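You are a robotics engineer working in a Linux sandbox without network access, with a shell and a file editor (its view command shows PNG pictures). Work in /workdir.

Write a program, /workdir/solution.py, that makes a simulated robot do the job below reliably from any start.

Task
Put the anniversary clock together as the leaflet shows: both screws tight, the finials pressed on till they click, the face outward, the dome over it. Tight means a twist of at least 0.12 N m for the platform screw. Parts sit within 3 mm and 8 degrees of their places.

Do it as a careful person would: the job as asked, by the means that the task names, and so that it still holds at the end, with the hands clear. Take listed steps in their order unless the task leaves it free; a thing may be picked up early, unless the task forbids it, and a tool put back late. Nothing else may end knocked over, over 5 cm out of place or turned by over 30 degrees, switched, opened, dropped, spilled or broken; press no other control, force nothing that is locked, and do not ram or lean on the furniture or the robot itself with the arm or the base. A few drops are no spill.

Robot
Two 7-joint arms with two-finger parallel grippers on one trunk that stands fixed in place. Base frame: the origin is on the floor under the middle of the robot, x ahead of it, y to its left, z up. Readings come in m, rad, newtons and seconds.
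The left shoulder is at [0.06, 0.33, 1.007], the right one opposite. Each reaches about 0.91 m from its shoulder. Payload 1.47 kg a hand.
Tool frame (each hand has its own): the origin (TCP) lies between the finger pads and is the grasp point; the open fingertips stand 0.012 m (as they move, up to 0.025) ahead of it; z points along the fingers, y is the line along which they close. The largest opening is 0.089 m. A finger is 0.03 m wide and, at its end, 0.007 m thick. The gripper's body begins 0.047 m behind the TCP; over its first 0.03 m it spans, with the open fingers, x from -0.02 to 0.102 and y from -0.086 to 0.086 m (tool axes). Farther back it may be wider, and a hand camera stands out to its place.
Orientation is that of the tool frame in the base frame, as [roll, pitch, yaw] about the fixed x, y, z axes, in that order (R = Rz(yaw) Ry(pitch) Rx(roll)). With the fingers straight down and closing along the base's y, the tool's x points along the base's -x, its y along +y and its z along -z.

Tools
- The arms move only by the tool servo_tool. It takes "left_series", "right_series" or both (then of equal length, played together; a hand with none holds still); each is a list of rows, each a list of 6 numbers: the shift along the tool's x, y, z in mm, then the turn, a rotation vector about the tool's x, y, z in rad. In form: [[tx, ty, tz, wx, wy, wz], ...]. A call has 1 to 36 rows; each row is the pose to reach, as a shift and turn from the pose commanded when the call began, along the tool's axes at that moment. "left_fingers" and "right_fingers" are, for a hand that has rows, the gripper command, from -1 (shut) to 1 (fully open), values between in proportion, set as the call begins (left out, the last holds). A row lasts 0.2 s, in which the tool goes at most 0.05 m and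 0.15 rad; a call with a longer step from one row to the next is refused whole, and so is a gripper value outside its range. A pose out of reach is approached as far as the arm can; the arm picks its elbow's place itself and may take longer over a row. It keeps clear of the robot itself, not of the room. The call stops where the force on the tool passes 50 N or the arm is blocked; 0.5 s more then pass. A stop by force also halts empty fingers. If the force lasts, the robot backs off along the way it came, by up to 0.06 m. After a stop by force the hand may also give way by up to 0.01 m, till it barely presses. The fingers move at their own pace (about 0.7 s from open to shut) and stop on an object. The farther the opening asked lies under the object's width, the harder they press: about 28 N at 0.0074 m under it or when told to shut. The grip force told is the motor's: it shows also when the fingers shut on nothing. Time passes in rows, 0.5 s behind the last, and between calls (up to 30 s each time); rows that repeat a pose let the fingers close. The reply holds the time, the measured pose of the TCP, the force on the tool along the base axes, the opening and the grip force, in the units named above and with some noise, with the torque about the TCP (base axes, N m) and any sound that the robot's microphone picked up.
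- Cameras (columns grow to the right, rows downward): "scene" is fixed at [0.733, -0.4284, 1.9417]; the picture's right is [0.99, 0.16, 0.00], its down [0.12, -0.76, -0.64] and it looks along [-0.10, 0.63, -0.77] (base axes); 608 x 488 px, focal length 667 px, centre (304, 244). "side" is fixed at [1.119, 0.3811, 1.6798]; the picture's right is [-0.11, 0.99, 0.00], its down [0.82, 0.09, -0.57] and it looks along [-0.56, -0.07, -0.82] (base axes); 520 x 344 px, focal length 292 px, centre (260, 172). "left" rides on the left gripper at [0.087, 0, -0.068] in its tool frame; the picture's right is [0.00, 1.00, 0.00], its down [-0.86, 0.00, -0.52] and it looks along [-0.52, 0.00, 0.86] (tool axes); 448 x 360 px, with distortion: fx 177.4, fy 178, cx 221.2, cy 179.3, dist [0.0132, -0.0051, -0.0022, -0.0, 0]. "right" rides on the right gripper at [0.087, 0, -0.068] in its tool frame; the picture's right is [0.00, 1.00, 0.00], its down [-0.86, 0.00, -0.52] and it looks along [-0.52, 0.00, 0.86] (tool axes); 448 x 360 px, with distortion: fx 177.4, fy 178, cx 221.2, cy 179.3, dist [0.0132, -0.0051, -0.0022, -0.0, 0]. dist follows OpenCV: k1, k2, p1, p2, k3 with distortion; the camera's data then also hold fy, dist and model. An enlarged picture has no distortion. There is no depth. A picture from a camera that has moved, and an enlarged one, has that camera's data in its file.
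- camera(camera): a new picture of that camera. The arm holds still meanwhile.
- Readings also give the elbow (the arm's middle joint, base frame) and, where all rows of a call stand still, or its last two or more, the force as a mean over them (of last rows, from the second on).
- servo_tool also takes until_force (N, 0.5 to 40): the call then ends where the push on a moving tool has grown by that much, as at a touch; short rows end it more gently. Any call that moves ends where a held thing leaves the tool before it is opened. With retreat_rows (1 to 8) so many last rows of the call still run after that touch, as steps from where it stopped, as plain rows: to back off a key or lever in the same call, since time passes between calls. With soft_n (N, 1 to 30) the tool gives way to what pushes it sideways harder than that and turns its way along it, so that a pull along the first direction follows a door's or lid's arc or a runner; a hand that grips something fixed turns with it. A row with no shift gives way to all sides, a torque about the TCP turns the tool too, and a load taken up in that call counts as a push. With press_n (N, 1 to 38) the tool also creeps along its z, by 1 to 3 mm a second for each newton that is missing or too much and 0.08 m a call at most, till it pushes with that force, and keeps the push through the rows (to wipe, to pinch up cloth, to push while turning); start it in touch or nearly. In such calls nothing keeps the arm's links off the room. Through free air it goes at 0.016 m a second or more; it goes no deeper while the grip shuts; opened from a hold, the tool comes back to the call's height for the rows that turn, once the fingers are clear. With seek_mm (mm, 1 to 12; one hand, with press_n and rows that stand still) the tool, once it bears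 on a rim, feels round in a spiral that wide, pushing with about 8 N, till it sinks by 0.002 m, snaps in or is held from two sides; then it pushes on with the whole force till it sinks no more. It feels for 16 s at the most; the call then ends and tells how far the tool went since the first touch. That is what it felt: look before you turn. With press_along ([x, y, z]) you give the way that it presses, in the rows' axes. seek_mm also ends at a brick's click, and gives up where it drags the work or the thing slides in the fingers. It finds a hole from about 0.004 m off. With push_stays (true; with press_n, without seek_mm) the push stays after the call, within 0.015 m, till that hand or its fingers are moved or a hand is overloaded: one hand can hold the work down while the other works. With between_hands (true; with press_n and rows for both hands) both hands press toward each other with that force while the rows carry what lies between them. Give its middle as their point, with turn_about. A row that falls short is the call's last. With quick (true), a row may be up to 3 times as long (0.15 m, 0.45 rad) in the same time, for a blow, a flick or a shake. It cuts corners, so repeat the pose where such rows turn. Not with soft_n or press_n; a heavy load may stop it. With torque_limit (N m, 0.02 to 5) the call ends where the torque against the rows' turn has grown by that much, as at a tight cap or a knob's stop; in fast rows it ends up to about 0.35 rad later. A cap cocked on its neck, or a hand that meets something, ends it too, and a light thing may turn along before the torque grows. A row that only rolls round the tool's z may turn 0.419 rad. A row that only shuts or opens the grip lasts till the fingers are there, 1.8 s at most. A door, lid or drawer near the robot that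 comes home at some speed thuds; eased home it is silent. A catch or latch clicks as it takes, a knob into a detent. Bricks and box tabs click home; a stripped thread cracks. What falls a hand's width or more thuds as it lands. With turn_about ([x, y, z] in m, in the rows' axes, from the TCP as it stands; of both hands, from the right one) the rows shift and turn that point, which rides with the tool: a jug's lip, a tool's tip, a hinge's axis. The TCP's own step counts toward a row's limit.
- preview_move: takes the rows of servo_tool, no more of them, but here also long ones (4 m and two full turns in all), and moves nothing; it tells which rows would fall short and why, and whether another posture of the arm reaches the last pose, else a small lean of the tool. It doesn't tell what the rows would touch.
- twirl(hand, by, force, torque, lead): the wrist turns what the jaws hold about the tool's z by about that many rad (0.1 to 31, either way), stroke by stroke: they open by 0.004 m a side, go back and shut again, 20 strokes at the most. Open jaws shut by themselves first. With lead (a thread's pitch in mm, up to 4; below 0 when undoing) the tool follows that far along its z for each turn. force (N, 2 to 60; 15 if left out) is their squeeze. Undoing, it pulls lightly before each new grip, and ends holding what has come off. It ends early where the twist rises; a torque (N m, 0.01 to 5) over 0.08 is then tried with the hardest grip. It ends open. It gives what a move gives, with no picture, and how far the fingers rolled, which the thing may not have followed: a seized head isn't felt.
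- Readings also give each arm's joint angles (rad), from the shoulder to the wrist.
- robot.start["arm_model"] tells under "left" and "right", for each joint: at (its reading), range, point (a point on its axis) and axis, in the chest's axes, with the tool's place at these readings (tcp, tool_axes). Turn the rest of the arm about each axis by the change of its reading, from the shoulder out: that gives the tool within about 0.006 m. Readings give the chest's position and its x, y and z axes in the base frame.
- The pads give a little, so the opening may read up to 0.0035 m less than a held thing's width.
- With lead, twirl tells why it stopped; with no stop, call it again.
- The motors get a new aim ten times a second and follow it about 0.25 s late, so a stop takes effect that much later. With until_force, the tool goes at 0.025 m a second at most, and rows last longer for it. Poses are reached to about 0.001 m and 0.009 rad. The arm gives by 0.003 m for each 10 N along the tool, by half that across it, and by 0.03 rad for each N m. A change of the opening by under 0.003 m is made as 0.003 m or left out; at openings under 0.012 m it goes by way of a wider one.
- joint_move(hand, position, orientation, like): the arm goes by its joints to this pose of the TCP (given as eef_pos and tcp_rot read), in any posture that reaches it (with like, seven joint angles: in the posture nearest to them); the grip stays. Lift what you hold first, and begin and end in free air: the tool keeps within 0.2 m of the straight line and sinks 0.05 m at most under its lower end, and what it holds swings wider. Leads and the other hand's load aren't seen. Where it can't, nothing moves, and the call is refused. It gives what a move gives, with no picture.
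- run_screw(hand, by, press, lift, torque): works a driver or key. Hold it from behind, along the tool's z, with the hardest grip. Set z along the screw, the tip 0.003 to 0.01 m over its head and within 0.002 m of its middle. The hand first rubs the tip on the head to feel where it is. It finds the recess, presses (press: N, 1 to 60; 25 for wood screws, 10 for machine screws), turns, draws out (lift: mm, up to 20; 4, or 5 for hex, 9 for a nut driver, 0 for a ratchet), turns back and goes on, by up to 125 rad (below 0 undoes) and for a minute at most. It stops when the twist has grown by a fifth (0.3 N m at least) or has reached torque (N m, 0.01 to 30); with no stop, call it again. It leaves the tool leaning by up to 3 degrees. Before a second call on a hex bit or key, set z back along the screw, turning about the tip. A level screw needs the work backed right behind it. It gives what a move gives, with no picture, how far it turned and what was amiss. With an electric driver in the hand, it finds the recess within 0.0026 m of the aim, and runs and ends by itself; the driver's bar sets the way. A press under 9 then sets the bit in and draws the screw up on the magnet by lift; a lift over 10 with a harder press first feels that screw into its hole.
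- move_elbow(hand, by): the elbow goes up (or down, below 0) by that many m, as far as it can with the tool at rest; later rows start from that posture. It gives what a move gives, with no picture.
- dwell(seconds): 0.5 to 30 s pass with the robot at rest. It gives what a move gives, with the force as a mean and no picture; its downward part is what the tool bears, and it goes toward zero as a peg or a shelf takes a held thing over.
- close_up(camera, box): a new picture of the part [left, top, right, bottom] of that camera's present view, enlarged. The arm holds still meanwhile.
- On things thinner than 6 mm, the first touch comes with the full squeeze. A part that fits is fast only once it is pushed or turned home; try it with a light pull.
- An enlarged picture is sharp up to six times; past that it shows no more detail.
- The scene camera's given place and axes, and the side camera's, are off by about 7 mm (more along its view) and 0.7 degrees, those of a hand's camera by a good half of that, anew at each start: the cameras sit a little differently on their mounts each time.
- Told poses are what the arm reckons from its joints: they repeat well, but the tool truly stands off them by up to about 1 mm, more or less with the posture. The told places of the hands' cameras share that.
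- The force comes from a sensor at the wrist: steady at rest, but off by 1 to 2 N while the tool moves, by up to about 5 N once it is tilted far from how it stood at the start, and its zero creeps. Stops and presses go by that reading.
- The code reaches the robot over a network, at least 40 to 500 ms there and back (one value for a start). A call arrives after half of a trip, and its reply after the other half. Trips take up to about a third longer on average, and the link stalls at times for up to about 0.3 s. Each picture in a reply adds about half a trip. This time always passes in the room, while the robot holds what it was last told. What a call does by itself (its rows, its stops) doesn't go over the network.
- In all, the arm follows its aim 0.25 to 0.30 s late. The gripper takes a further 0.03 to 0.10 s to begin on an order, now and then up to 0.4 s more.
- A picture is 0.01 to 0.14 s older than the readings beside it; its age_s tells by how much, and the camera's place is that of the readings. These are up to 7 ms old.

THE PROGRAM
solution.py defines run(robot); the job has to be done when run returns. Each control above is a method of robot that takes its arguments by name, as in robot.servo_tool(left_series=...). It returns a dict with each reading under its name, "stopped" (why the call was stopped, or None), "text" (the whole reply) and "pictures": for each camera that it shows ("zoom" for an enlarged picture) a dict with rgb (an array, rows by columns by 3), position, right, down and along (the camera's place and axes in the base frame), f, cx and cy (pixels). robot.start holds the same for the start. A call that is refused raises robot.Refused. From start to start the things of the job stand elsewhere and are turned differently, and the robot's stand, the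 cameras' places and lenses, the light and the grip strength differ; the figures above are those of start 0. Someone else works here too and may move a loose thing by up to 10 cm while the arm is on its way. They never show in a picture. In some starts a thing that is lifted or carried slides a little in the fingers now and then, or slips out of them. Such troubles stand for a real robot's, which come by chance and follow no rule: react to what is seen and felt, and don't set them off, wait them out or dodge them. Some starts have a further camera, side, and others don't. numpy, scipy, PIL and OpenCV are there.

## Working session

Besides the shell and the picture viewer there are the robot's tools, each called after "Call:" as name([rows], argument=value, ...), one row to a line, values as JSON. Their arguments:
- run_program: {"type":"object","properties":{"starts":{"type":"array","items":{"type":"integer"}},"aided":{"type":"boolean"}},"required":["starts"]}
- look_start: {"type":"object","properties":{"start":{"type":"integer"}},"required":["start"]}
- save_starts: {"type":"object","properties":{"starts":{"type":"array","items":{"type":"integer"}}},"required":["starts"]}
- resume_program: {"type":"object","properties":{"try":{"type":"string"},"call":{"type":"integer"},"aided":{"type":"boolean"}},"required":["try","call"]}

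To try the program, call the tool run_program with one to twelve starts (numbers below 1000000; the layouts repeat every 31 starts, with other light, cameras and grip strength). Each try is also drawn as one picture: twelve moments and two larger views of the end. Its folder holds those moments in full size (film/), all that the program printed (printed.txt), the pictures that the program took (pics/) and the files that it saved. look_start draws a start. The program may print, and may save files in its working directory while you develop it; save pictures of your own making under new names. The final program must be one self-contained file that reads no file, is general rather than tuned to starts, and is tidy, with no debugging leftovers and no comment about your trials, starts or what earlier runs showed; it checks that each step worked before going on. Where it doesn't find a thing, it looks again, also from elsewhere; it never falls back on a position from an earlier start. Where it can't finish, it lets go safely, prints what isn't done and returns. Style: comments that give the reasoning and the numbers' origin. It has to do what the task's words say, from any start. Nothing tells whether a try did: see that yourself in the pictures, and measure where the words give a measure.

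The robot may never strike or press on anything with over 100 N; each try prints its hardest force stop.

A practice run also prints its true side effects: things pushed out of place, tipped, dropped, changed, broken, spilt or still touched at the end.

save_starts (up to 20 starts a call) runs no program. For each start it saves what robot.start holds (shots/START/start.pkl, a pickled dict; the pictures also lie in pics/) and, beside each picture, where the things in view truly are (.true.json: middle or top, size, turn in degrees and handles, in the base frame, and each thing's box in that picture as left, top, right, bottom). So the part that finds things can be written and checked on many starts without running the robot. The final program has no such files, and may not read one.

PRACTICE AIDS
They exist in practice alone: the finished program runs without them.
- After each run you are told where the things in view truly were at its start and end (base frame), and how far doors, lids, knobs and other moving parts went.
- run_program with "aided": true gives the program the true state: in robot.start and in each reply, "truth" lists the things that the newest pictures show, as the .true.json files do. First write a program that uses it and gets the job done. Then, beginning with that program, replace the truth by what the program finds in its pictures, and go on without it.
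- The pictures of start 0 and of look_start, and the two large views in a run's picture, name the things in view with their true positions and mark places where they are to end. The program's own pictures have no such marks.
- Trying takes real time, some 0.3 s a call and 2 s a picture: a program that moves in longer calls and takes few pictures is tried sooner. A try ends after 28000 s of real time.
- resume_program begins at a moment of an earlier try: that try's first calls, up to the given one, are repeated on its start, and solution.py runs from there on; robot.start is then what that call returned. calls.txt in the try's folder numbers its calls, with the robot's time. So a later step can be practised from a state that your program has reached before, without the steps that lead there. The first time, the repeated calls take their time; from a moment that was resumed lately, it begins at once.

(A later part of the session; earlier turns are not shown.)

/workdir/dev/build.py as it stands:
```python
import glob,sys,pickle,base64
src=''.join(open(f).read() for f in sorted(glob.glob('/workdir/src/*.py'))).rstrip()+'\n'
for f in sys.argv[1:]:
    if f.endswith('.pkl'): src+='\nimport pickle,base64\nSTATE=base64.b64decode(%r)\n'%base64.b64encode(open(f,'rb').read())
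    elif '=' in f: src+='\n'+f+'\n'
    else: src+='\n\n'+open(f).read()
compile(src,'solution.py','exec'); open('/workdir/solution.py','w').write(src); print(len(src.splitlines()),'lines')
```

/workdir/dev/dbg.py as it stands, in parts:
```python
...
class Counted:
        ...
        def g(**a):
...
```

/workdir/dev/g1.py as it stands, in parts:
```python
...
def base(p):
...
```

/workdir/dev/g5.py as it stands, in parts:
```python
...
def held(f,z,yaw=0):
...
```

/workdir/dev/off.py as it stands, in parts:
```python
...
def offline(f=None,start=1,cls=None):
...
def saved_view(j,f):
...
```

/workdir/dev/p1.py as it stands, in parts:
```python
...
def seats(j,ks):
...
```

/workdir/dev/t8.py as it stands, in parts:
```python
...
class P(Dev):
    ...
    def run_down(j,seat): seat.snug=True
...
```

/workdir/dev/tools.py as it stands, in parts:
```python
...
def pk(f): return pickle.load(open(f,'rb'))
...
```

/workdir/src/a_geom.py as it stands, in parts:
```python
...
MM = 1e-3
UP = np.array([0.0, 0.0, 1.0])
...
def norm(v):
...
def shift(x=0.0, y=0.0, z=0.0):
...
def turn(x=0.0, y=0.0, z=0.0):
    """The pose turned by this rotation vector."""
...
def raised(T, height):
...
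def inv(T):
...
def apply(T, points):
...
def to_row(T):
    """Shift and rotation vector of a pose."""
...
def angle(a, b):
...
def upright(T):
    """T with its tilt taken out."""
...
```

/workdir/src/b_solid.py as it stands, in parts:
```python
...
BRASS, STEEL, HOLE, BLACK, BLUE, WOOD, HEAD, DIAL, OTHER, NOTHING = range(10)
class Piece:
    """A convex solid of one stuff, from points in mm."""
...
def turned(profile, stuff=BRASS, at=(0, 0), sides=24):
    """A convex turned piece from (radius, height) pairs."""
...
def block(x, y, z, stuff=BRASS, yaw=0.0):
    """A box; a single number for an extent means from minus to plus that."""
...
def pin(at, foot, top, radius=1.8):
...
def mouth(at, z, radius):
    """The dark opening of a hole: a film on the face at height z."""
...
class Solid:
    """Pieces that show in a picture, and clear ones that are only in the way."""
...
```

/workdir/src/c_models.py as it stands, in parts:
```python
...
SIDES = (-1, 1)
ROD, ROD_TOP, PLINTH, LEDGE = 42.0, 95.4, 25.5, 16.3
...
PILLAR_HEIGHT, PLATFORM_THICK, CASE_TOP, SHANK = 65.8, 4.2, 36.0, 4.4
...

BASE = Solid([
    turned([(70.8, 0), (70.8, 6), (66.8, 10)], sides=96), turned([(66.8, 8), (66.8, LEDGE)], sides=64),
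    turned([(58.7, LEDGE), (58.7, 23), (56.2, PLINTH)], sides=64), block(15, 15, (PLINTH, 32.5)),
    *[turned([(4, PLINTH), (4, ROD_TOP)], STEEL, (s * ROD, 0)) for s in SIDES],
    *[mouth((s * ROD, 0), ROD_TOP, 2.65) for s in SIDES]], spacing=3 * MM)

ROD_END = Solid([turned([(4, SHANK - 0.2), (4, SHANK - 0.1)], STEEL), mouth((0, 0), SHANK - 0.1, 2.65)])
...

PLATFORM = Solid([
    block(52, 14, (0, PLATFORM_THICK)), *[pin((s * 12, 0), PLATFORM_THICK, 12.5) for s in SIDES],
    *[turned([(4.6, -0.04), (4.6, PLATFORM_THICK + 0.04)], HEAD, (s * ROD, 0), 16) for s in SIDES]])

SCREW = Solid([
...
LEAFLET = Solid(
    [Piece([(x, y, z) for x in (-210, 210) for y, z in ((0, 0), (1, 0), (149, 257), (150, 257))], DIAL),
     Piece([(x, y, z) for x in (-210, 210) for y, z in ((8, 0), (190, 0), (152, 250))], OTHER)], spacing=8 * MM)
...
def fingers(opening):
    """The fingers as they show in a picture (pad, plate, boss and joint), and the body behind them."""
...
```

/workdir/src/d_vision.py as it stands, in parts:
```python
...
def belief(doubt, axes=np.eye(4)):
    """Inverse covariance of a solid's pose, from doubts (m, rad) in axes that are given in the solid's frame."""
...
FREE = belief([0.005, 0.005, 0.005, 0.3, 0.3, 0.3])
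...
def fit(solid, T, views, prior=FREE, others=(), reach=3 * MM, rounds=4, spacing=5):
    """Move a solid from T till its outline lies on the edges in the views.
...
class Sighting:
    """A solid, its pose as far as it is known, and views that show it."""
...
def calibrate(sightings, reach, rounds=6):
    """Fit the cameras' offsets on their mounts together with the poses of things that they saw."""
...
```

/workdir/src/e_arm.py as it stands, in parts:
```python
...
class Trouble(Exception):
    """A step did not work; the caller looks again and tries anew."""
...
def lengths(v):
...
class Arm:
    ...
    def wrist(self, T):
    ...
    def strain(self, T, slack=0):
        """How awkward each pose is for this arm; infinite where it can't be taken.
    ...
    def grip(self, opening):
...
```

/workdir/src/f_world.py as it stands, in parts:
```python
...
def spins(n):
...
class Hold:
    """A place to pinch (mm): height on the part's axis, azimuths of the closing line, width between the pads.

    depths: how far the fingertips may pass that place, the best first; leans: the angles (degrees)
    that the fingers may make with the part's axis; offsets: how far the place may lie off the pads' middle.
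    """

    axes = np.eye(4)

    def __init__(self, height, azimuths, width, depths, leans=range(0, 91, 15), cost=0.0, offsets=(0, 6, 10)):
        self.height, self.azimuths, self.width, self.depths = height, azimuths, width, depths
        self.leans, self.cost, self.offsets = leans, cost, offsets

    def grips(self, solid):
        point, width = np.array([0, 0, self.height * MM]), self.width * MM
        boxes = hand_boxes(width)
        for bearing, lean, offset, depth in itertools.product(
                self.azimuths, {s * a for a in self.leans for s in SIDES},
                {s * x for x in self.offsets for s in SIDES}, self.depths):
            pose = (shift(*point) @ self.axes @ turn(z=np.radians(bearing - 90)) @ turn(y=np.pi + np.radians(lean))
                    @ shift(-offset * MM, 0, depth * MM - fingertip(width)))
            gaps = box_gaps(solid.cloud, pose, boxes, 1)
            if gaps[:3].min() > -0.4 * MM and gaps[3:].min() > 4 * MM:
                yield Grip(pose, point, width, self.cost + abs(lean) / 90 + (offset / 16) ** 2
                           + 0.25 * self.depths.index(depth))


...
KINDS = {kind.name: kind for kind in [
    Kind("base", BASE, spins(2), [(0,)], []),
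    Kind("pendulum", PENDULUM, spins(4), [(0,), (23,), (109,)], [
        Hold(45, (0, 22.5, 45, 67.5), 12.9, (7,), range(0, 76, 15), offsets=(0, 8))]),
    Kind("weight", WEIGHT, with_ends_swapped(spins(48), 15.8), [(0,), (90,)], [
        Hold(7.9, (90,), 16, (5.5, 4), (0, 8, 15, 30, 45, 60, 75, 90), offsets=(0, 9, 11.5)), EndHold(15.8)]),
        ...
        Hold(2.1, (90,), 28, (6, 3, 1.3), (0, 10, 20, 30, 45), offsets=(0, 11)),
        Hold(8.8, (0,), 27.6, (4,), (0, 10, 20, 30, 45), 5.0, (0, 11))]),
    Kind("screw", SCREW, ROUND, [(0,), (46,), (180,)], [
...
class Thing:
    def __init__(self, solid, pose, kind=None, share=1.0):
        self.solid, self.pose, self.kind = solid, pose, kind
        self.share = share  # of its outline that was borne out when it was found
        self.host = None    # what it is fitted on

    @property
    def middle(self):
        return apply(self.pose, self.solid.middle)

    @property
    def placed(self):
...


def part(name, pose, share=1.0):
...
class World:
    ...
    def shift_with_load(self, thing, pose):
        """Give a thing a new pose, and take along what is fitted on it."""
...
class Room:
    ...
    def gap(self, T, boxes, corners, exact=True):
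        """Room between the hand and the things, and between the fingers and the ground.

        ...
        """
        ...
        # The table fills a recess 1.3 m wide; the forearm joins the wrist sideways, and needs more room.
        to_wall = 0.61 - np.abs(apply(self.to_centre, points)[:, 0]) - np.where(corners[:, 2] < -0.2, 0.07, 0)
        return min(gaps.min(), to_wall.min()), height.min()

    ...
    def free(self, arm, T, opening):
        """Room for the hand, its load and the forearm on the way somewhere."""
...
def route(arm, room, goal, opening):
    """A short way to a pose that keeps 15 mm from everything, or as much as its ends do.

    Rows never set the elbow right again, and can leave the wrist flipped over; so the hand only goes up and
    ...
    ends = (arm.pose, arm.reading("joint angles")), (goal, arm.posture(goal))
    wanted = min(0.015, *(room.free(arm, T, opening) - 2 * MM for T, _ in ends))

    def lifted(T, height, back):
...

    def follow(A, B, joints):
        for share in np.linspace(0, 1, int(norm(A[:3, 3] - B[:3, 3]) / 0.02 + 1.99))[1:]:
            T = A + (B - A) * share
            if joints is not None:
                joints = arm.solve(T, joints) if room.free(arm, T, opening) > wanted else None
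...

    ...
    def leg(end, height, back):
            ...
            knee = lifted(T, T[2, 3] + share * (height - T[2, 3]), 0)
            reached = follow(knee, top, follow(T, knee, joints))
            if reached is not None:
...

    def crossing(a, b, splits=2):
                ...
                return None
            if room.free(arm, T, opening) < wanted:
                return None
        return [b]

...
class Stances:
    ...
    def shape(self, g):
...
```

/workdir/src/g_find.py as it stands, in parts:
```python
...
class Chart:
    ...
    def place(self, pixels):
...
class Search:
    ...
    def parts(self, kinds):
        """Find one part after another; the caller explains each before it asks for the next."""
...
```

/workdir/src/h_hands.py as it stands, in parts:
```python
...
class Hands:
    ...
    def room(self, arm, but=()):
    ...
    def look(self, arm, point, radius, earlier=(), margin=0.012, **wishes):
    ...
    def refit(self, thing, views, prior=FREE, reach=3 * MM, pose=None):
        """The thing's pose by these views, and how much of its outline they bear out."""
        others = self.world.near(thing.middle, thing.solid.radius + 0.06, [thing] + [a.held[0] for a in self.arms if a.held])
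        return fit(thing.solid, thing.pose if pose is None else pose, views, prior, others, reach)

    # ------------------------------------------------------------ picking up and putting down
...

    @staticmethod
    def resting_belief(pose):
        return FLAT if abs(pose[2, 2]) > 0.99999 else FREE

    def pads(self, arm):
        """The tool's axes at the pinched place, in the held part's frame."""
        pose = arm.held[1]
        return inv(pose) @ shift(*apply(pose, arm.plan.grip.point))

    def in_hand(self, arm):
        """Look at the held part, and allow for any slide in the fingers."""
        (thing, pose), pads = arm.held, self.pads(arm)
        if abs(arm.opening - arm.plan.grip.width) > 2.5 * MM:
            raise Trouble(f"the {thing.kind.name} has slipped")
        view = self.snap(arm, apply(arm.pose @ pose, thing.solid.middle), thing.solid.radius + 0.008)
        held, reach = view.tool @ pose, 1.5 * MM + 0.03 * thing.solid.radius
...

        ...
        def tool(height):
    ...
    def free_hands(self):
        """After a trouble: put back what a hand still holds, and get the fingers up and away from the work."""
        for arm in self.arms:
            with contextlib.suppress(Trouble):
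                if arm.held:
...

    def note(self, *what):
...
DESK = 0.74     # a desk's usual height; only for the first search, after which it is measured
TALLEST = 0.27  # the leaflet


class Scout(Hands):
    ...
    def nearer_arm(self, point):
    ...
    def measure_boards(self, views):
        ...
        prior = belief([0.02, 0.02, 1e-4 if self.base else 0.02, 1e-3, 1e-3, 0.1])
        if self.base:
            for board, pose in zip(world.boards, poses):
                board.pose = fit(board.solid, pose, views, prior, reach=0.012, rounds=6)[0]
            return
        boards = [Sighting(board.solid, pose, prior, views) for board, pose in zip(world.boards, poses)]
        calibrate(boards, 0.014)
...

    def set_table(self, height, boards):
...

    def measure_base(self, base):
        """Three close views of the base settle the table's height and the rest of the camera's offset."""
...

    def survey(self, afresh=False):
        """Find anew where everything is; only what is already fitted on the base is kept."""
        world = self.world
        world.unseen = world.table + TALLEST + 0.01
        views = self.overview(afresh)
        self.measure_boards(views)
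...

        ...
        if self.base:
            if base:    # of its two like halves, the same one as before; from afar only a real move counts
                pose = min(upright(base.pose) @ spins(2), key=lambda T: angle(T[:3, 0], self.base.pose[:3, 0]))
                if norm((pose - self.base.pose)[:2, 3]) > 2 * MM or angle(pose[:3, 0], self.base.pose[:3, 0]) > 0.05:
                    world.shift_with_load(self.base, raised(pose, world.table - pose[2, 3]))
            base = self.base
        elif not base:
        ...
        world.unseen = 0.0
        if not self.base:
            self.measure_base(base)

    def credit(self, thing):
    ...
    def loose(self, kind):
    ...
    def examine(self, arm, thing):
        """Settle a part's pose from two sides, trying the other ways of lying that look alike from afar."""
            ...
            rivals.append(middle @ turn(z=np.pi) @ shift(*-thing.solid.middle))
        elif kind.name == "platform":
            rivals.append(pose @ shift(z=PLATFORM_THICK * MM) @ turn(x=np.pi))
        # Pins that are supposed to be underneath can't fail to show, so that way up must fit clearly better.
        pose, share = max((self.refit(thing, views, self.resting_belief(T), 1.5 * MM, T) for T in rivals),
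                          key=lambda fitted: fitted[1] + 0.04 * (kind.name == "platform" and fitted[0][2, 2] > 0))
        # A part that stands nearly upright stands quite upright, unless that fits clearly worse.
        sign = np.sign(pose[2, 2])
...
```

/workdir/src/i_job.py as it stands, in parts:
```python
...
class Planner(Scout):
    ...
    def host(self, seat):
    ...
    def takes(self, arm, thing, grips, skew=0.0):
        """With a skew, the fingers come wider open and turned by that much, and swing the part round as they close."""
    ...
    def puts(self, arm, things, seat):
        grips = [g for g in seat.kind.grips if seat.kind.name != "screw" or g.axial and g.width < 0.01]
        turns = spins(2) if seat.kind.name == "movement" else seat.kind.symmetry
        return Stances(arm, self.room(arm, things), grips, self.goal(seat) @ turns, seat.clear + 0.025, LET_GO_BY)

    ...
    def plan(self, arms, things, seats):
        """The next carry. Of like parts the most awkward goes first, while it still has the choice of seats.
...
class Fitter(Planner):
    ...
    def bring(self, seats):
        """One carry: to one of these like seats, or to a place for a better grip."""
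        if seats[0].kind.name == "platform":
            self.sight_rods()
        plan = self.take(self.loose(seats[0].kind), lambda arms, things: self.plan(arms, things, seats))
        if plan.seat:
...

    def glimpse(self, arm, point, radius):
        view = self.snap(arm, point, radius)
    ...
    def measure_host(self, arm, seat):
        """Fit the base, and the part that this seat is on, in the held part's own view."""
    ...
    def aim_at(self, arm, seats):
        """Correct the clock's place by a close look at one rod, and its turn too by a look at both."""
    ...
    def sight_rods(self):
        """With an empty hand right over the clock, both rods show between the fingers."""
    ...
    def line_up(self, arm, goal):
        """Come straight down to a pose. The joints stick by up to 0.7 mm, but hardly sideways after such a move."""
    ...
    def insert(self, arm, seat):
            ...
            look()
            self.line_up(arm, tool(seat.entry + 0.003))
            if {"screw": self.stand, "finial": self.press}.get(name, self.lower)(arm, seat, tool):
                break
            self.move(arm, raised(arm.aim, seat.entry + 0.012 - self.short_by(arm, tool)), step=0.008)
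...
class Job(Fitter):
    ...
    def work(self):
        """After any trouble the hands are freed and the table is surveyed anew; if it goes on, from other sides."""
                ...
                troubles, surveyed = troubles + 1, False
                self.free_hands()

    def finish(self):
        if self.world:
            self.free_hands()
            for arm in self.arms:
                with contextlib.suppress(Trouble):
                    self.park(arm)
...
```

```bash
cd /workdir; cat > /tmp/ed1.py <<'P'
import re
def sub(f,a,b,n=1):
    s=open('/workdir/src/'+f).read(); assert s.count(a)>=1,(f,a); assert n==0 or s.count(a)==n,(f,a,s.count(a)); open('/workdir/src/'+f,'w').write(s.replace(a,b))
P
cat > /tmp/e.py <<'P'
exec(open('/tmp/ed1.py').read())
sub('c_models.py','''BASE = Solid([
    turned([(70.8, 0), (70.8, 6), (66.8, 10)], sides=96), turned([(66.8, 8), (66.8, LEDGE)], sides=64),
    turned([(58.7, LEDGE), (58.7, 23), (56.2, PLINTH)], sides=64), block(15, 15, (PLINTH, 32.5)),
    *[turned([(4, PLINTH), (4, ROD_TOP)], STEEL, (s * ROD, 0)) for s in SIDES],
    *[mouth((s * ROD, 0), ROD_TOP, 2.65) for s in SIDES]], spacing=3 * MM)
''','''DISC = Solid([turned([(70.8, 0), (70.8, 6), (66.8, 10)], sides=96), turned([(66.8, 8), (66.8, LEDGE)], sides=64),
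              turned([(58.7, LEDGE), (58.7, 23), (56.2, PLINTH)], sides=64), block(15, 15, (PLINTH, 32.5))])
RODS = Solid([piece for s in SIDES for piece in (
    turned([(4, PLINTH), (4, ROD_TOP)], STEEL, (s * ROD, 0)), mouth((s * ROD, 0), ROD_TOP, 2.65))])
BASE = Solid(DISC.pieces + RODS.pieces, spacing=3 * MM)
''')
sub('c_models.py','''PLATFORM = Solid([
    block(52, 14, (0, PLATFORM_THICK)), *[pin((s * 12, 0), PLATFORM_THICK, 12.5) for s in SIDES],
    *[turned([(4.6, -0.04), (4.6, PLATFORM_THICK + 0.04)], HEAD, (s * ROD, 0), 16) for s in SIDES]])
''','''PLATE = Solid([block(52, 14, (0, PLATFORM_THICK)),
               *[turned([(4.6, -0.04), (4.6, PLATFORM_THICK + 0.04)], HEAD, (s * ROD, 0), 16) for s in SIDES]])
PLATE_PINS = Solid([pin((s * 12, 0), PLATFORM_THICK, 12.5) for s in SIDES])
PLATFORM = Solid(PLATE.pieces + PLATE_PINS.pieces)
''')
# holds off the axis
sub('f_world.py','''    """A place to pinch (mm): height on the part's axis, azimuths of the closing line, width between the pads.
''','''    """A place to pinch (mm): its height and x in the part, azimuths of the closing line, width between the pads.
''')
sub('f_world.py','''cost=0.0, offsets=(0, 6, 10)):
        self.height, self.azimuths, self.width, self.depths = height, azimuths, width, depths
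''','''cost=0.0, offsets=(0, 6, 10), x=0):
        self.point, self.azimuths, self.width, self.depths = np.array([x, 0, height]) * MM, azimuths, width, depths
''')
sub('f_world.py','point, width = np.array([0, 0, self.height * MM]), self.width * MM','point, width = self.point, self.width * MM')
sub('f_world.py','''        Hold(8.8, (0,), 27.6''','''        Hold(2.1, (90,), 28, (6, 3, 1.3), (0, 10, 20, 30, 45), 2.5, (0, 11), x=24),
        Hold(8.8, (0,), 27.6''')
sub('i_job.py','''        grips = [g for g in seat.kind.grips if seat.kind.name != "screw" or g.axial and g.width < 0.01]
''','''        grips = [g for g in seat.kind.grips if not g.point[0] and (seat.kind.name != "screw" or g.axial and g.width < 0.01)]
''')
# route
sub('f_world.py','''    """A short way to a pose that keeps 15 mm from everything, or as much as its ends do.
''','''    """A short way to a pose that keeps 12 mm from everything; right at a tight end less will do.
''')
sub('f_world.py','''    wanted = min(0.015, *(room.free(arm, T, opening) - 2 * MM for T, _ in ends))
''','''    ample, at_ends = 0.012, [room.free(arm, T, opening) - 2 * MM for T, _ in ends]
''')
sub('f_world.py','''    def follow(A, B, joints):
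        for share in np.linspace(0, 1, int(norm(A[:3, 3] - B[:3, 3]) / 0.02 + 1.99))[1:]:
            T = A + (B - A) * share
''','''    def follow(end, A, B, joints):
        for share in np.linspace(0, 1, int(norm(A[:3, 3] - B[:3, 3]) / 0.015 + 1.99))[1:]:
            T = A + (B - A) * share
            wanted = min(ample, at_ends[end] + 0.15 * norm((T - ends[end][0])[:2, 3]))
''')
sub('f_world.py','follow(knee, top, follow(T, knee, joints))','follow(end, knee, top, follow(end, T, knee, joints))')
sub('f_world.py','''            if room.free(arm, T, opening) < wanted:
                return None
        return [b]''','''            if room.free(arm, T, opening) < ample:
                return None
        return [b]''')
# refit: spin
sub('h_hands.py','''        return fit(thing.solid, thing.pose if pose is None else pose, views, prior, others, reach)
''','''        guess = thing.pose if pose is None else pose
        pose, share = fit(thing.solid, guess, views, prior, others, reach)
        if thing.kind.round:    # its spin doesn't show, and must not wander
            pose = pose @ turn(z=-to_row(inv(guess) @ pose)[5])
        return pose, share
''')
s=open('/workdir/src/h_hands.py').read()
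a=s.index('    def measure_base(self, base):'); b=s.index('    def survey(self, afresh=False):')
s=s[:a]+'''    def sight_base(self, base):
        """The base's pose by three close views. Only its rods and what is on them tell its turn, so every turn is tried."""
        arm, views = self.nearer_arm(base.middle), []
        for _ in range(3):
            views.append(self.look(arm, base.middle, 0.075, views))
        load = [(thing.solid, inv(base.pose) @ thing.pose) for thing in self.world.parts if thing.host]
        upper = Solid([Piece(apply(T, piece.points) / MM, piece.stuff)
                       for solid, T in [(RODS, np.eye(4))] + load for piece in solid.pieces])
        near = self.world.near(base.middle, 0.15, [thing for thing in self.world.parts if thing.host or thing is base])
        pose, share = fit(DISC, upright(base.pose), views, belief([0.005] * 3 + [1e-3] * 3), near, 4 * MM)
        if share < 0.4:
            raise Trouble("the base is not where it was")
        pose, share = max((fit(upper, pose @ turn(z=yaw), views, belief([2e-4] * 3 + [1e-3, 1e-3, 0.1]), [(DISC, pose)], rounds=3)
                           for yaw in np.radians(np.arange(-90, 90, 6))), key=lambda fitted: fitted[1])
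        self.note("base turn", Thing(upper, pose), pose, views, share, to_row(inv(base.pose) @ pose) * 1000)
        if share < 0.3:
            raise Trouble("the base's rods are not to be seen")
        return pose, views

    def adopt_base(self, base):
        """The close views of the base also settle the table's height and the rest of the camera's offset."""
        pose, views = self.sight_base(base)
        self.sightings.append(Sighting(BASE, pose, belief([0.005, 0.005, 0.005, 1e-3, 1e-3, 0.1]), views))
        calibrate(self.sightings, 2 * MM)
        base.pose = self.sightings[-1].pose
        self.set_table(base.pose[2, 3], self.sightings[-3:-1])
        self.base = base

    def follow_base(self, pose, noise):
        """Believe a new pose of the base only if it differs by more than the noise of the views that gave it."""
        ends = [(s * ROD * MM, 0, 0) for s in SIDES]
        if lengths((apply(pose, ends) - apply(self.base.pose, ends))[:, :2]).max() > noise:
            self.world.shift_with_load(self.base, raised(pose, self.base.pose[2, 3] - pose[2, 3]))

'''+s[b:]
open('/workdir/src/h_hands.py','w').write(s)
sub('h_hands.py','''            if base:    # of its two like halves, the same one as before; from afar only a real move counts
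                pose = min(upright(base.pose) @ spins(2), key=lambda T: angle(T[:3, 0], self.base.pose[:3, 0]))
                if norm((pose - self.base.pose)[:2, 3]) > 2 * MM or angle(pose[:3, 0], self.base.pose[:3, 0]) > 0.05:
                    world.shift_with_load(self.base, raised(pose, world.table - pose[2, 3]))
''','''            if base:    # its turn doesn't show from afar
                self.follow_base(shift(*(base.pose - self.base.pose)[:3, 3]) @ self.base.pose, 3 * MM)
''')
sub('h_hands.py','''        if not self.base:
            self.measure_base(base)
''','''        if self.base:
            self.follow_base(self.sight_base(base)[0], MM)
        else:
            self.adopt_base(base)
''')
sub('h_hands.py','''        elif kind.name == "platform":
            rivals.append(pose @ shift(z=PLATFORM_THICK * MM) @ turn(x=np.pi))
        # Pins that are supposed to be underneath can't fail to show, so that way up must fit clearly better.
        pose, share = max((self.refit(thing, views, self.resting_belief(T), 1.5 * MM, T) for T in rivals),
                          key=lambda fitted: fitted[1] + 0.04 * (kind.name == "platform" and fitted[0][2, 2] > 0))
''','''        elif kind.name == "platform":    # its faces differ only by the pins, which can't fail to show if they are on top
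            down, up = sorted((pose, pose @ shift(z=PLATFORM_THICK * MM) @ turn(x=np.pi)), key=lambda T: T[2, 2])
            pins = fit(PLATE_PINS, up, views, belief([5e-4] * 3 + [0.01] * 3), [(PLATE, up)], 1.5 * MM)[1]
            self.note("pins", pins)
            rivals = [up if pins > 0.35 else down]
        pose, share = max((self.refit(thing, views, self.resting_belief(T), 1.5 * MM, T) for T in rivals),
                          key=lambda fitted: fitted[1])
''')
sub('h_hands.py','''        """After a trouble: put back what a hand still holds, and get the fingers up and away from the work."""
''','''        """After a trouble: put back what a hand still holds, and get the fingers up and away from the work."""
        self.world.doubt()
''')
sub('h_hands.py','''        world.unseen = world.table + TALLEST + 0.01
''','''        world.doubt()
''')
sub('h_hands.py','''TALLEST = 0.27  # the leaflet
''','')
sub('f_world.py','''    @property
    def centre(self):''','''    def doubt(self):
        """Till the next survey, ways lead over the top of the leaflet, which is the tallest thing."""
        self.unseen = self.table + LEAFLET.high[2] + 0.02

    @property
    def centre(self):''')
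sub('i_job.py','''        if seats[0].kind.name == "platform":
            self.sight_rods()
''','''        if len(self.loose(seats[0].kind)) < len(seats) and self.search_seats(seats):
            return
        if seats[0].kind.name == "platform":
            self.sight_rods()
''')
sub('i_job.py','''    def glimpse(self, arm, point, radius):''','''    def search_seats(self, seats):
        """A part that is missing from the table may have dropped onto its place. Returns whether one sits there well."""
        for seat in seats:
            goal, views = self.goal(seat), []
            thing = part(seat.kind.name, goal)
            for _ in range(2):
                views.append(self.look(self.nearer_arm(thing.middle), thing.middle, thing.solid.radius + 0.004, views))
            thing.pose, share = max((self.refit(thing, views, FREE, 2 * MM, raised(goal, lift))
                                     for lift in np.arange(0, min(seat.entry, 0.012) + 0.003, 0.003)), key=lambda fitted: fitted[1])
            self.note("on seat", thing, thing.pose, views, share, to_row(inv(goal) @ thing.pose) * 1000)
            if share > 0.55 and all(norm(other.middle - thing.middle) > 0.005 for other in self.loose(seat.kind)):
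                self.world.parts.append(thing)
                off = (thing.pose - goal)[:3, 3]
                if (seat.kind.name != "finial" and norm(off[:2]) < 1.2 * MM and angle(thing.pose[:3, 2], UP) < 0.1
                        and off[2] < (SHANK + 0.3 if seat in self.screws else 2) * MM):
                    thing.pose, thing.host, seat.thing = goal, self.host(seat), thing
                    return True
        return False

    def glimpse(self, arm, point, radius):''')
sub('i_job.py','''            self.line_up(arm, tool(seat.entry + 0.003))
''','''            self.line_up(arm, tool(seat.entry + 0.003))
            self.feel_hold(arm)
''')
sub('h_hands.py','''    def in_hand(self, arm):
        """Look at the held part, and allow for any slide in the fingers."""
        (thing, pose), pads = arm.held, self.pads(arm)
        if abs(arm.opening - arm.plan.grip.width) > 2.5 * MM:
            raise Trouble(f"the {thing.kind.name} has slipped")
''','''    @staticmethod
    def feel_hold(arm):
        thing, width = arm.held[0], arm.plan.grip.width
        if arm.opening < width - 4 * MM:    # the fingers have closed on nothing
            arm.held = None
        if abs(arm.opening - width) > 2.5 * MM:
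            raise Trouble(f"the {thing.kind.name} has slipped")

    def in_hand(self, arm):
        """Look at the held part, and allow for any slide in the fingers."""
        self.feel_hold(arm)
        (thing, pose), pads = arm.held, self.pads(arm)
''')
sub('i_job.py','''        if self.world:
            self.free_hands()''','''        if self.world:
            self.free_hands()''')
sub('i_job.py','''                self.free_hands()

    def finish''','''                if self.world:
                    self.free_hands()

    def finish''')
P
python /tmp/e.py; grep -n "TALLEST\|measure_base" src/*.py dev/*.py | cut -c1-120; cat dev/t8.py | cut -c1-250
```

```text
dev/t7.py:6:    def measure_base(j,b): pass
# offline planning over saved survey states
import warnings; warnings.simplefilter('ignore')
exec(open('/workdir/dev/off.py').read()); VERBOSE=0
tilt=lambda T:np.degrees(angle(T[:3,2],UP))
class P(Dev):
    def note(j,*a): pass
    def examine(j,arm,thing):
        T=j.vantage(arm,thing.middle,thing.solid.radius); j.travel(arm,T,opening=FULL_OPENING); return []
    def pick(j,plan,views):
        j.last=plan; G=plan.taken@plan.grip.pose; j.travel(plan.arm,backed(G,.04),G,backed(G,.04),opening=plan.grip.width+plan.spare+.01); plan.arm.grip(plan.grip.width); plan.arm.held=plan.thing,inv(plan.grip.pose)
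    def carry(j,arm,pose,h):
        G=pose@inv(arm.held[1]); j.travel(arm,raised(G,h),G,raised(G,.04)); arm.held=None
    def set_down(j,arm,pose):
        p=j.last; th=p.thing; j.carry(arm,pose,.03)
        if th.solid is SCREWDRIVER and pose is p.taken: return
        print(' %s %s%.1f(t%.0f>%.0f h%.0f %s)'%(th.kind.name[:6],arm.name[0],p.cost,tilt(th.pose),tilt(pose),1000*(apply(pose,th.solid.points)[:,2].min()-j.world.ground(pose[:3,3])),(pose[:2,3]*1000).round()),end='')
        th.pose=pose; m=th.middle
        if th.solid is SCREW and 55<tilt(pose)<85: th.pose=shift(m[0],m[1],j.world.ground(m))@turn(z=azimuth(-pose[:3,2]))@th.kind.rests[1]
        elif th.solid is WEIGHT: th.pose=raised(pose,j.world.ground(m)-apply(pose,th.solid.points)[:,2].min())
    def insert(j,arm,seat):
        p=j.last; j.carry(arm,p.put,seat.clear+.025)
        if p.cost>3: print(' %s %s%.1f'%(seat.kind.name[:4],arm.name[0],p.cost),end='')
        p.thing.pose=p.put; p.thing.host=j.host(seat); seat.thing=p.thing
    def run_down(j,seat): seat.snug=True
    def drive(j,arm,seat,start):
        if seat is j.screws[0]: print(' drv %s%.1f'%(arm.name[0],j.last.cost),end='')
        held=arm.held; j.carry(arm,start,.04); arm.held=held; seat.tight=True
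_route=route
def route(arm,room,goal,opening):
    try: return _route(arm,room,goal,opening)
    except Trouble:
        print('\n  ROUTE',arm.name,'held',arm.held and arm.held[0].kind.name,[f.name for f in traceback.extract_stack()[-6:-2]])
        for T,q in((arm.pose,arm.reading('joint angles')),(goal,arm.posture(goal))):
            o=[]
            for h in np.arange(0,.3,.02):
                q=None if q is None else arm.solve(raised(T,h),q); o.append('%.0f%s'%(1000*room.free(arm,raised(T,h),opening),'x' if q is None else ''))
            print('   ',(T[:3,3]*1000).round(),'z',T[:3,2],'tw %.1f'%arm.twist(T),'q',arm.posture(T),' '.join(o))
        raise
def sim(j,skip=()):
    out=[]
    for words,act in iter(lambda:next(j.undone(),None),None):
        out.append(words)
        if out.count(words)>5: print(' LOOP',words,end=''); return
        try: act()
        except Trouble as t:
            for a in j.arms: a.held=None
            print(' **%s: %s**'%(words,t),end=''); pickle.dump(j.state(),open('/tmp/fail_%d_%s.pkl'%(s,words.split()[2]),'wb'))
            if 'tighten' in words:
                for q in j.screws: q.tight=True
                continue
            if 'fit' not in words: return
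            seat=act.args[0][0]; L=j.loose(seat.kind); th=L[0] if L else part(seat.kind.name,np.eye(4)); print((th.middle*1000).round(),'t%.0f'%tilt(th.pose),end='')
            th.pose=j.goal(seat); th.host=j.host(seat); seat.thing=th
def with_truth_rest(j,s):
    for p in j.world.parts:
        x=min([x for x in truth(s) if NAMES.get(x['name'])==p.kind.name],key=lambda x:norm(p.middle-x['centre']),default=None)
        if not x or p.solid is SCREWDRIVER or norm(p.middle-x['centre'])>.015: continue
        if p.kind.name=='screw' and x['tilt'] in(0,180): p.pose=shift(*x['centre'][:2],j.world.ground(x['centre']))@p.kind.rests[2*bool(x['tilt'])]
        elif x['tilt']==0: p.pose=upright(p.pose); p.pose=shift(*(np.array(x['centre'])-p.middle)*[0,0,1])@p.pose if p.kind.name in('face','platform') else p.pose
if __name__=='__main__':
  for s in map(int,sys.argv[1:]):
    j=offline('/workdir/dev/states/%d.pkl'%s,s,P); with_truth_rest(j,s); t0=time.time(); print(s,end=':'); sim(j); print('  %.0fs'%(time.time()-t0),flush=True)
```

```bash
cd /workdir; export OMP_NUM_THREADS=1 OPENBLAS_NUM_THREADS=1; cat > /tmp/p3.py <<'P'
import sys,pickle; sys.path.insert(0,'/workdir/dev')
from off import *
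for s in (1,5,12,16):
    f=sorted(glob.glob('/workdir/runs/044_start%d/n*_base_base0.pkl'%s))[0]
    j=offline(f,s); v=saved_view(j,f); j.look=lambda *a,**k:v; j.note=lambda *a:print(s,a[0],a[4],a[5]); t0=time.time(); j.sight_base(j.base); print(time.time()-t0)
for s,n in ((5,'0491'),(12,'0196')):
    f=['/workdir/runs/044_start%d/n%s_examine_platform%d.pkl'%(s,n,k) for k in (0,1)]
    j=offline(f[0],s); V=[saved_view(j,x) for x in f]; j.look=lambda a,p,r,e:V[len(e)]; j.note=lambda *a:print(a[0],[x for x in a[1:] if isinstance(x,(float,str))])
    th=j.loose(KINDS['platform'])[0]; j.examine(j.arms[0],th); print(np.degrees(angle(th.pose[:3,2],UP)))
    seats=[q for q in j.seats if q.kind.name=='platform']; p=j.plan(j.arms,[th],seats); print(p.cost,p.grip and p.grip.point, p.grip and to_row(inv(p.grip.pose)))
P
python /tmp/p3.py
```

```text
1 base turn 0.8297872340425532 [  0.14  -0.29  -0.32   0.42  -0.64 197.83]
0.8619821071624756
5 base turn 0.7857142857142857 [ -0.1   -0.06  -0.9   -0.6    0.02 528.34]
0.7655861377716064
12 base turn 0.8082191780821918 [   -0.03     0.05     0.48     0.44    -0.04 -1270.78]
0.72955322265625
16 base turn 0.735632183908046 [-0.22  0.02 -0.61  0.7   0.17 -1.99]
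0.7528371810913086
pins [0.7142857142857143]
examine [0.8404907975460123]
6.0054178694603655
plan ['platform', 'left', np.float64(0.09355412078995473), inf, 'staged']
inf None None
pins [0.7857142857142857]
examine [0.8088235294117647]
13.264210850893027
plan ['platform', 'left', np.float64(0.03522647898865148), 'left', np.float64(2.472052966326673), 'direct']
2.472052966326673 [0. 0. 0.] [-0.01  0.    0.02  0.    2.62  0.  ]
```

```bash
cd /workdir; export OMP_NUM_THREADS=1 OPENBLAS_NUM_THREADS=1; (timeout 570 python dev/t8.py 0 1 2 5 6 8 > /tmp/o1.txt 2>&1 &  timeout 570 python dev/t8.py 9 11 12 13 15 16 > /tmp/o2.txt 2>&1; wait); cat /tmp/o1.txt /tmp/o2.txt | sed -E 's/\(t[^)]*\)//g' | cut -c1-420
```

```text
0:Traceback (most recent call last):
  File "/workdir/dev/t8.py", line 62, in <module>
    j=offline('/workdir/dev/states/%d.pkl'%s,s,P); with_truth_rest(j,s); t0=time.time(); print(s,end=':'); sim(j); print('  %.0fs'%-t0),flush=True)
                                                                                                           ~~~^^^
  File "/workdir/dev/t8.py", line 44, in sim
    try: act()
         ~~~^^
  File "/workdir/src/i_job.py", line 211, in bring
    self.sight_rods()
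    ~~~~~~~~~~~~~~~^^
  File "/workdir/src/i_job.py", line 288, in sight_rods
    self.measure_host(arm, self.screws[0])
    ~~~~~~~~~~~~~~~~~^^^^^^^^^^^^^^^^^^^^^
  File "/workdir/src/i_job.py", line 247, in measure_host
    view = self.glimpse(arm, apply(base.pose, [0, 0, 0.035]), 0.085)
  File "/workdir/src/i_job.py", line 240, in glimpse
    view = self.snap(arm, point, radius)
  File "/workdir/src/h_hands.py", line 68, in snap
    return self.view(arm, self.enlarged(arm, centre, radius * scale * np.hypot(1, np.hypot(x, y) / z)))
                          ~~~~~~~~~~~~~^^^^^^^^^^^^^^^^^^^^^^^^^^^^^^^^^^^^^^^^^^^^^^^^^^^^^^^^^^^^^^^
  File "/workdir/src/h_hands.py", line 52, in enlarged
    picture = self.robot.close_up(camera=arm.name, box=box)["pictures"]["zoom"]
              ^^^^^^^^^^^^^^^^^^^
AttributeError: 'FakeRobot' object has no attribute 'close_up'
9: weight l6.1Traceback (most recent call last):
  File "/workdir/dev/t8.py", line 62, in <module>
    j=offline('/workdir/dev/states/%d.pkl'%s,s,P); with_truth_rest(j,s); t0=time.time(); print(s,end=':'); sim(j); print('  %.0fs'%-t0),flush=True)
                                                                                                           ~~~^^^
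  File "/workdir/dev/t8.py", line 44, in sim
    try: act()
         ~~~^^
  File "/workdir/src/i_job.py", line 211, in bring
    self.sight_rods()
    ~~~~~~~~~~~~~~~^^
  File "/workdir/src/i_job.py", line 288, in sight_rods
    self.measure_host(arm, self.screws[0])
    ~~~~~~~~~~~~~~~~~^^^^^^^^^^^^^^^^^^^^^
  File "/workdir/src/i_job.py", line 247, in measure_host
    view = self.glimpse(arm, apply(base.pose, [0, 0, 0.035]), 0.085)
  File "/workdir/src/i_job.py", line 240, in glimpse
    view = self.snap(arm, point, radius)
  File "/workdir/src/h_hands.py", line 68, in snap
    return self.view(arm, self.enlarged(arm, centre, radius * scale * np.hypot(1, np.hypot(x, y) / z)))
                          ~~~~~~~~~~~~~^^^^^^^^^^^^^^^^^^^^^^^^^^^^^^^^^^^^^^^^^^^^^^^^^^^^^^^^^^^^^^^
  File "/workdir/src/h_hands.py", line 52, in enlarged
    picture = self.robot.close_up(camera=arm.name, box=box)["pictures"]["zoom"]
              ^^^^^^^^^^^^^^^^^^^
AttributeError: 'FakeRobot' object has no attribute 'close_up'
```

```bash
cd /workdir; export OMP_NUM_THREADS=1 OPENBLAS_NUM_THREADS=1; python - <<'P'
s=open('/workdir/dev/t8.py').read()
s=s.replace("    def run_down(j,seat)","    def measure_host(j,*a): pass\n    def aim_at(j,*a): pass\n    def search_seats(j,*a): pass\n    def run_down(j,seat)")
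open('/workdir/dev/t8.py','w').write(s)
P
cat > /tmp/p3.py <<'P'
import sys,pickle; sys.path.insert(0,'/workdir/dev')
from off import *
f='/workdir/runs/044_start5/n0491_examine_platform0.pkl'
j=offline(f,5); th=j.loose(KINDS['platform'])[0]; th.pose=pk(f)['T']; print(th.pose.round(3))
arm=j.arms[0]; E=j.takes(arm,th,th.kind.grips)
for g,G in enumerate(E.grips):
    for k in range(2):
        T=E.tools[g,k]; st=arm.strain(T); st2=arm.strain(raised(T,.04))
        if np.isfinite(st): print(G.point*1000,(to_row(inv(G.pose))*[1000,1000,1000,57.3,57.3,57.3]).round(0),k,'strain %.1f %.1f'%(st,st2),'span %.3f'%norm(arm.wrist(T)-arm.shoulder),'gap %.1f h %.1f'%tuple(1000*np.array(E.room.gap(T,*E.shape(g)))),E.rough[g,k])
P
python /tmp/p3.py | head -30
```

```text
[[-0.68  0.73  0.1   0.82]
 [-0.73 -0.68  0.02  0.45]
 [ 0.09 -0.06  0.99  0.75]
 [ 0.    0.    0.    1.  ]]
[0.  0.  2.1] [   1.    0.   21.   -0. -150.   -0.] 1 strain 0.5 0.5 span 0.619 gap -7.4 h -9.2 inf
[0.  0.  2.1] [   1.    0.   24.   -0. -150.   -0.] 1 strain 0.5 0.5 span 0.619 gap -7.4 h -6.9 inf
[0.  0.  2.1] [   1.    0.   25.   -0. -150.   -0.] 1 strain 0.5 0.5 span 0.618 gap -7.4 h -5.3 inf
[0.  0.  2.1] [  12.    0.   21.   -0. -150.   -0.] 1 strain 0.6 0.6 span 0.627 gap -7.4 h -2.6 0.8494703446700537
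[0.  0.  2.1] [  12.    0.   24.   -0. -150.   -0.] 1 strain 0.6 0.6 span 0.626 gap -7.4 h -0.9 0.8365169432566609
[0.  0.  2.1] [  12.    0.   25.   -0. -150.   -0.] 1 strain 0.6 0.6 span 0.625 gap -7.4 h -0.1 0.8292440813473811
[0.  0.  2.1] [ -10.    0.   21.   -0. -150.   -0.] 1 strain 0.4 0.4 span 0.612 gap -7.4 h -14.4 inf
[0.  0.  2.1] [ -10.    0.   24.   -0. -150.   -0.] 1 strain 0.4 0.4 span 0.611 gap -7.4 h -11.7 inf
[0.  0.  2.1] [ -10.    0.   25.   -0. -150.   -0.] 1 strain 0.4 0.4 span 0.611 gap -7.4 h -10.2 inf
[0.  0.  2.1] [ -1.   0.  20.   0. 135.   0.] 0 strain 0.1 0.1 span 0.585 gap -4.9 h -11.5 inf
[0.  0.  2.1] [ -1.   0.  23.   0. 135.   0.] 0 strain 0.1 0.1 span 0.584 gap -4.9 h -9.2 inf
[0.  0.  2.1] [ -1.   0.  25.   0. 135.   0.] 0 strain 0.1 0.1 span 0.583 gap -4.9 h -8.1 inf
[0.  0.  2.1] [ 10.   0.  20.   0. 135.   0.] 0 strain 0.1 0.1 span 0.580 gap -4.9 h -19.2 inf
[0.  0.  2.1] [ 10.   0.  23.   0. 135.   0.] 0 strain 0.1 0.1 span 0.579 gap -4.9 h -16.9 inf
[0.  0.  2.1] [ 10.   0.  25.   0. 135.   0.] 0 strain 0.1 0.1 span 0.578 gap -4.9 h -15.6 inf
[0.  0.  2.1] [-12.   0.  20.   0. 135.   0.] 0 strain 0.1 0.1 span 0.591 gap -0.8 h 0.7 0.39064252564984575
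[0.  0.  2.1] [-12.   0.  23.   0. 135.   0.] 0 strain 0.1 0.1 span 0.589 gap -0.8 h -1.8 0.39082686570724096
[0.  0.  2.1] [-12.   0.  25.   0. 135.   0.] 0 strain 0.1 0.1 span 0.588 gap -0.6 h -0.9 0.3909316273368296
[0.  0.  2.1] [   1.    0.   20.   -0. -135.   -0.] 1 strain 0.2 0.2 span 0.585 gap -9.7 h -18.2 inf
[0.  0.  2.1] [   1.    0.   23.   -0. -135.   -0.] 1 strain 0.2 0.2 span 0.584 gap -7.2 h -15.9 inf
[0.  0.  2.1] [   1.    0.   25.   -0. -135.   -0.] 1 strain 0.2 0.2 span 0.583 gap -5.8 h -14.6 inf
[0.  0.  2.1] [  12.    0.   20.   -0. -135.   -0.] 1 strain 0.2 0.2 span 0.591 gap -9.6 h -11.1 0.5507830896443237
[0.  0.  2.1] [  12.    0.   23.   -0. -135.   -0.] 1 strain 0.2 0.2 span 0.589 gap -7.4 h -8.8 0.5482944988694882
[0.  0.  2.1] [  12.    0.   25.   -0. -135.   -0.] 1 strain 0.2 0.2 span 0.588 gap -7.4 h -7.5 0.5468802168700412
[0.  0.  2.1] [ -10.    0.   20.   -0. -135.   -0.] 1 strain 0.2 0.2 span 0.580 gap -9.7 h -25.2 inf
[0.  0.  2.1] [ -10.    0.   23.   -0. -135.   -0.] 1 strain 0.2 0.2 span 0.579 gap -7.2 h -23.0 inf
```

```bash
cd /workdir; export OMP_NUM_THREADS=1 OPENBLAS_NUM_THREADS=1; cat > /tmp/e.py <<'P'
exec(open('/tmp/ed1.py').read())
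sub('f_world.py','''        Hold(2.1, (90,), 28, (6, 3, 1.3), (0, 10, 20, 30, 45), 2.5, (0, 11), x=24),
''','''        # Flat on the ground, leaning fingers have only their round corners for it: 0.7 mm over its underside.
        *[Hold(2.1, (90,), 28, (3.5 - 2.1 / np.cos(np.radians(lean)),), (lean,), 1 + x / 10, (12.2,), x)
          for lean in (20, 30, 40, 50) for x in (0, 10, 22)],
''')
P
python /tmp/e.py; cat >> /tmp/p3.py <<'P'
seats=[q for q in j.seats if q.kind.name=='platform']; p=j.plan(j.arms,[th],seats); print(p.cost,p.grip and p.grip.point)
P
python /tmp/p3.py | tail -2;  (timeout 560 python dev/t8.py 0 1 2 5 6 8 > /tmp/o1.txt 2>&1 &  timeout 560 python dev/t8.py 9 11 12 13 15 16 > /tmp/o2.txt 2>&1; wait); cat /tmp/o1.txt /tmp/o2.txt | sed -E 's/\(t[^)]*\)//g' | cut -c1-330
```

```text
#0 t=381 plan platform left 0.0936 left 4.3228 direct [ -13.25    0.     25.52    0.   2617.99    0.  ]
4.322843959944972 [0. 0. 0.]
0: plat l5.5 screw l9.3 screw l5.9 scre l3.5 drv l3.0 fini l3.5  67s
1: plat l6.2 drv r3.7
  ROUTE right held None ['bring', 'take', 'pick', 'travel']
    [ 747. -284.  829.] z [ 0.45  0.26 -0.85] tw 1.3 q [-0.19  0.67  0.28  1.74  0.36  0.29  0.95] 20 20 20 20 20 20 20 20 20 20 20 20 20 20 20
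    [ 800. -318.  818.] z [ 0.44  0.24 -0.87] tw 2.6 q [-0.17  0.85  0.19  1.42  0.3   0.45  2.33] 3 3 3 3 3 3 3 3 3 3 3 3 3 3 3
 **fit the finial (2 to go): no free way for the hand**[ 869. -169.  746.] t91
  ROUTE right held None ['bring', 'take', 'pick', 'travel']
    [ 747. -284.  829.] z [ 0.45  0.26 -0.85] tw 1.3 q [-0.19  0.67  0.28  1.74  0.36  0.29  0.95] 20 20 20 20 20 20 20 20 20 20 20 20 20 20 20
    [ 800. -318.  818.] z [ 0.44  0.24 -0.87] tw 2.6 q [-0.17  0.85  0.19  1.42  0.3   0.45  2.33] 3 3 3 3 3 3 3 3 3 3 3 3 3 3 3
 **fit the finial (1 to go): no free way for the hand**[ 801. -317.  754.] t90  75s
2: screw l8.9 drv r2.3 finial r6.6  84s
5: plat l3.8 screw l5.9 screw r4.3 drv l2.2 finial r7.4 dome l3.2  89s
6: scre l3.2 screw r4.2 drv l2.2 dome r2.3 finial r8.6  75s
8: plat l5.1 screw r10.0 screw l8.9 drv l2.2 dome r3.1  76s
9: weight l6.1 plat l6.1 screw r9.2 screw r5.9 drv l2.2 finial r6.4 dome r2.0 finial r6.3  100s
11: weight l6.7 screw r9.7 dome l2.8 screw r5.7 drv r2.3 finial r7.7  119s
12: screw r4.5 drv l2.3 finial r6.0 fini r3.5  67s
13: plat l5.8 screwd l1.7 scre l3.3 screw l6.5 drv l2.6 fini l4.1 dome l1.1 finial l11.5 screwd l1.3  72s
15: **fit the platform (1 to go): no hand can take the platform as it lies**[744. 411. 757.] t154 drv r2.3  63s
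16: screw l7.8 screw r4.9 drv l2.2 dome r2.1 finial r7.0  66s
```

```bash
cd /workdir; cat > /tmp/e.py <<'P'
exec(open('/tmp/ed1.py').read())
sub('f_world.py','''        to_wall = 0.61 - np.abs(''','''        to_wall = 0.61 + 0.015 * (not exact) - np.abs(''')
P
python /tmp/e.py; cp /tmp/ed1.py dev/ed.py
python dev/build.py dev/dbg.py KEEP=1 MAXT=4 "SKIP=('pendulum','weight','screw')"; python -c "import ast;ast.parse(open('/workdir/solution.py').read())"
```

```text
2576 lines
```

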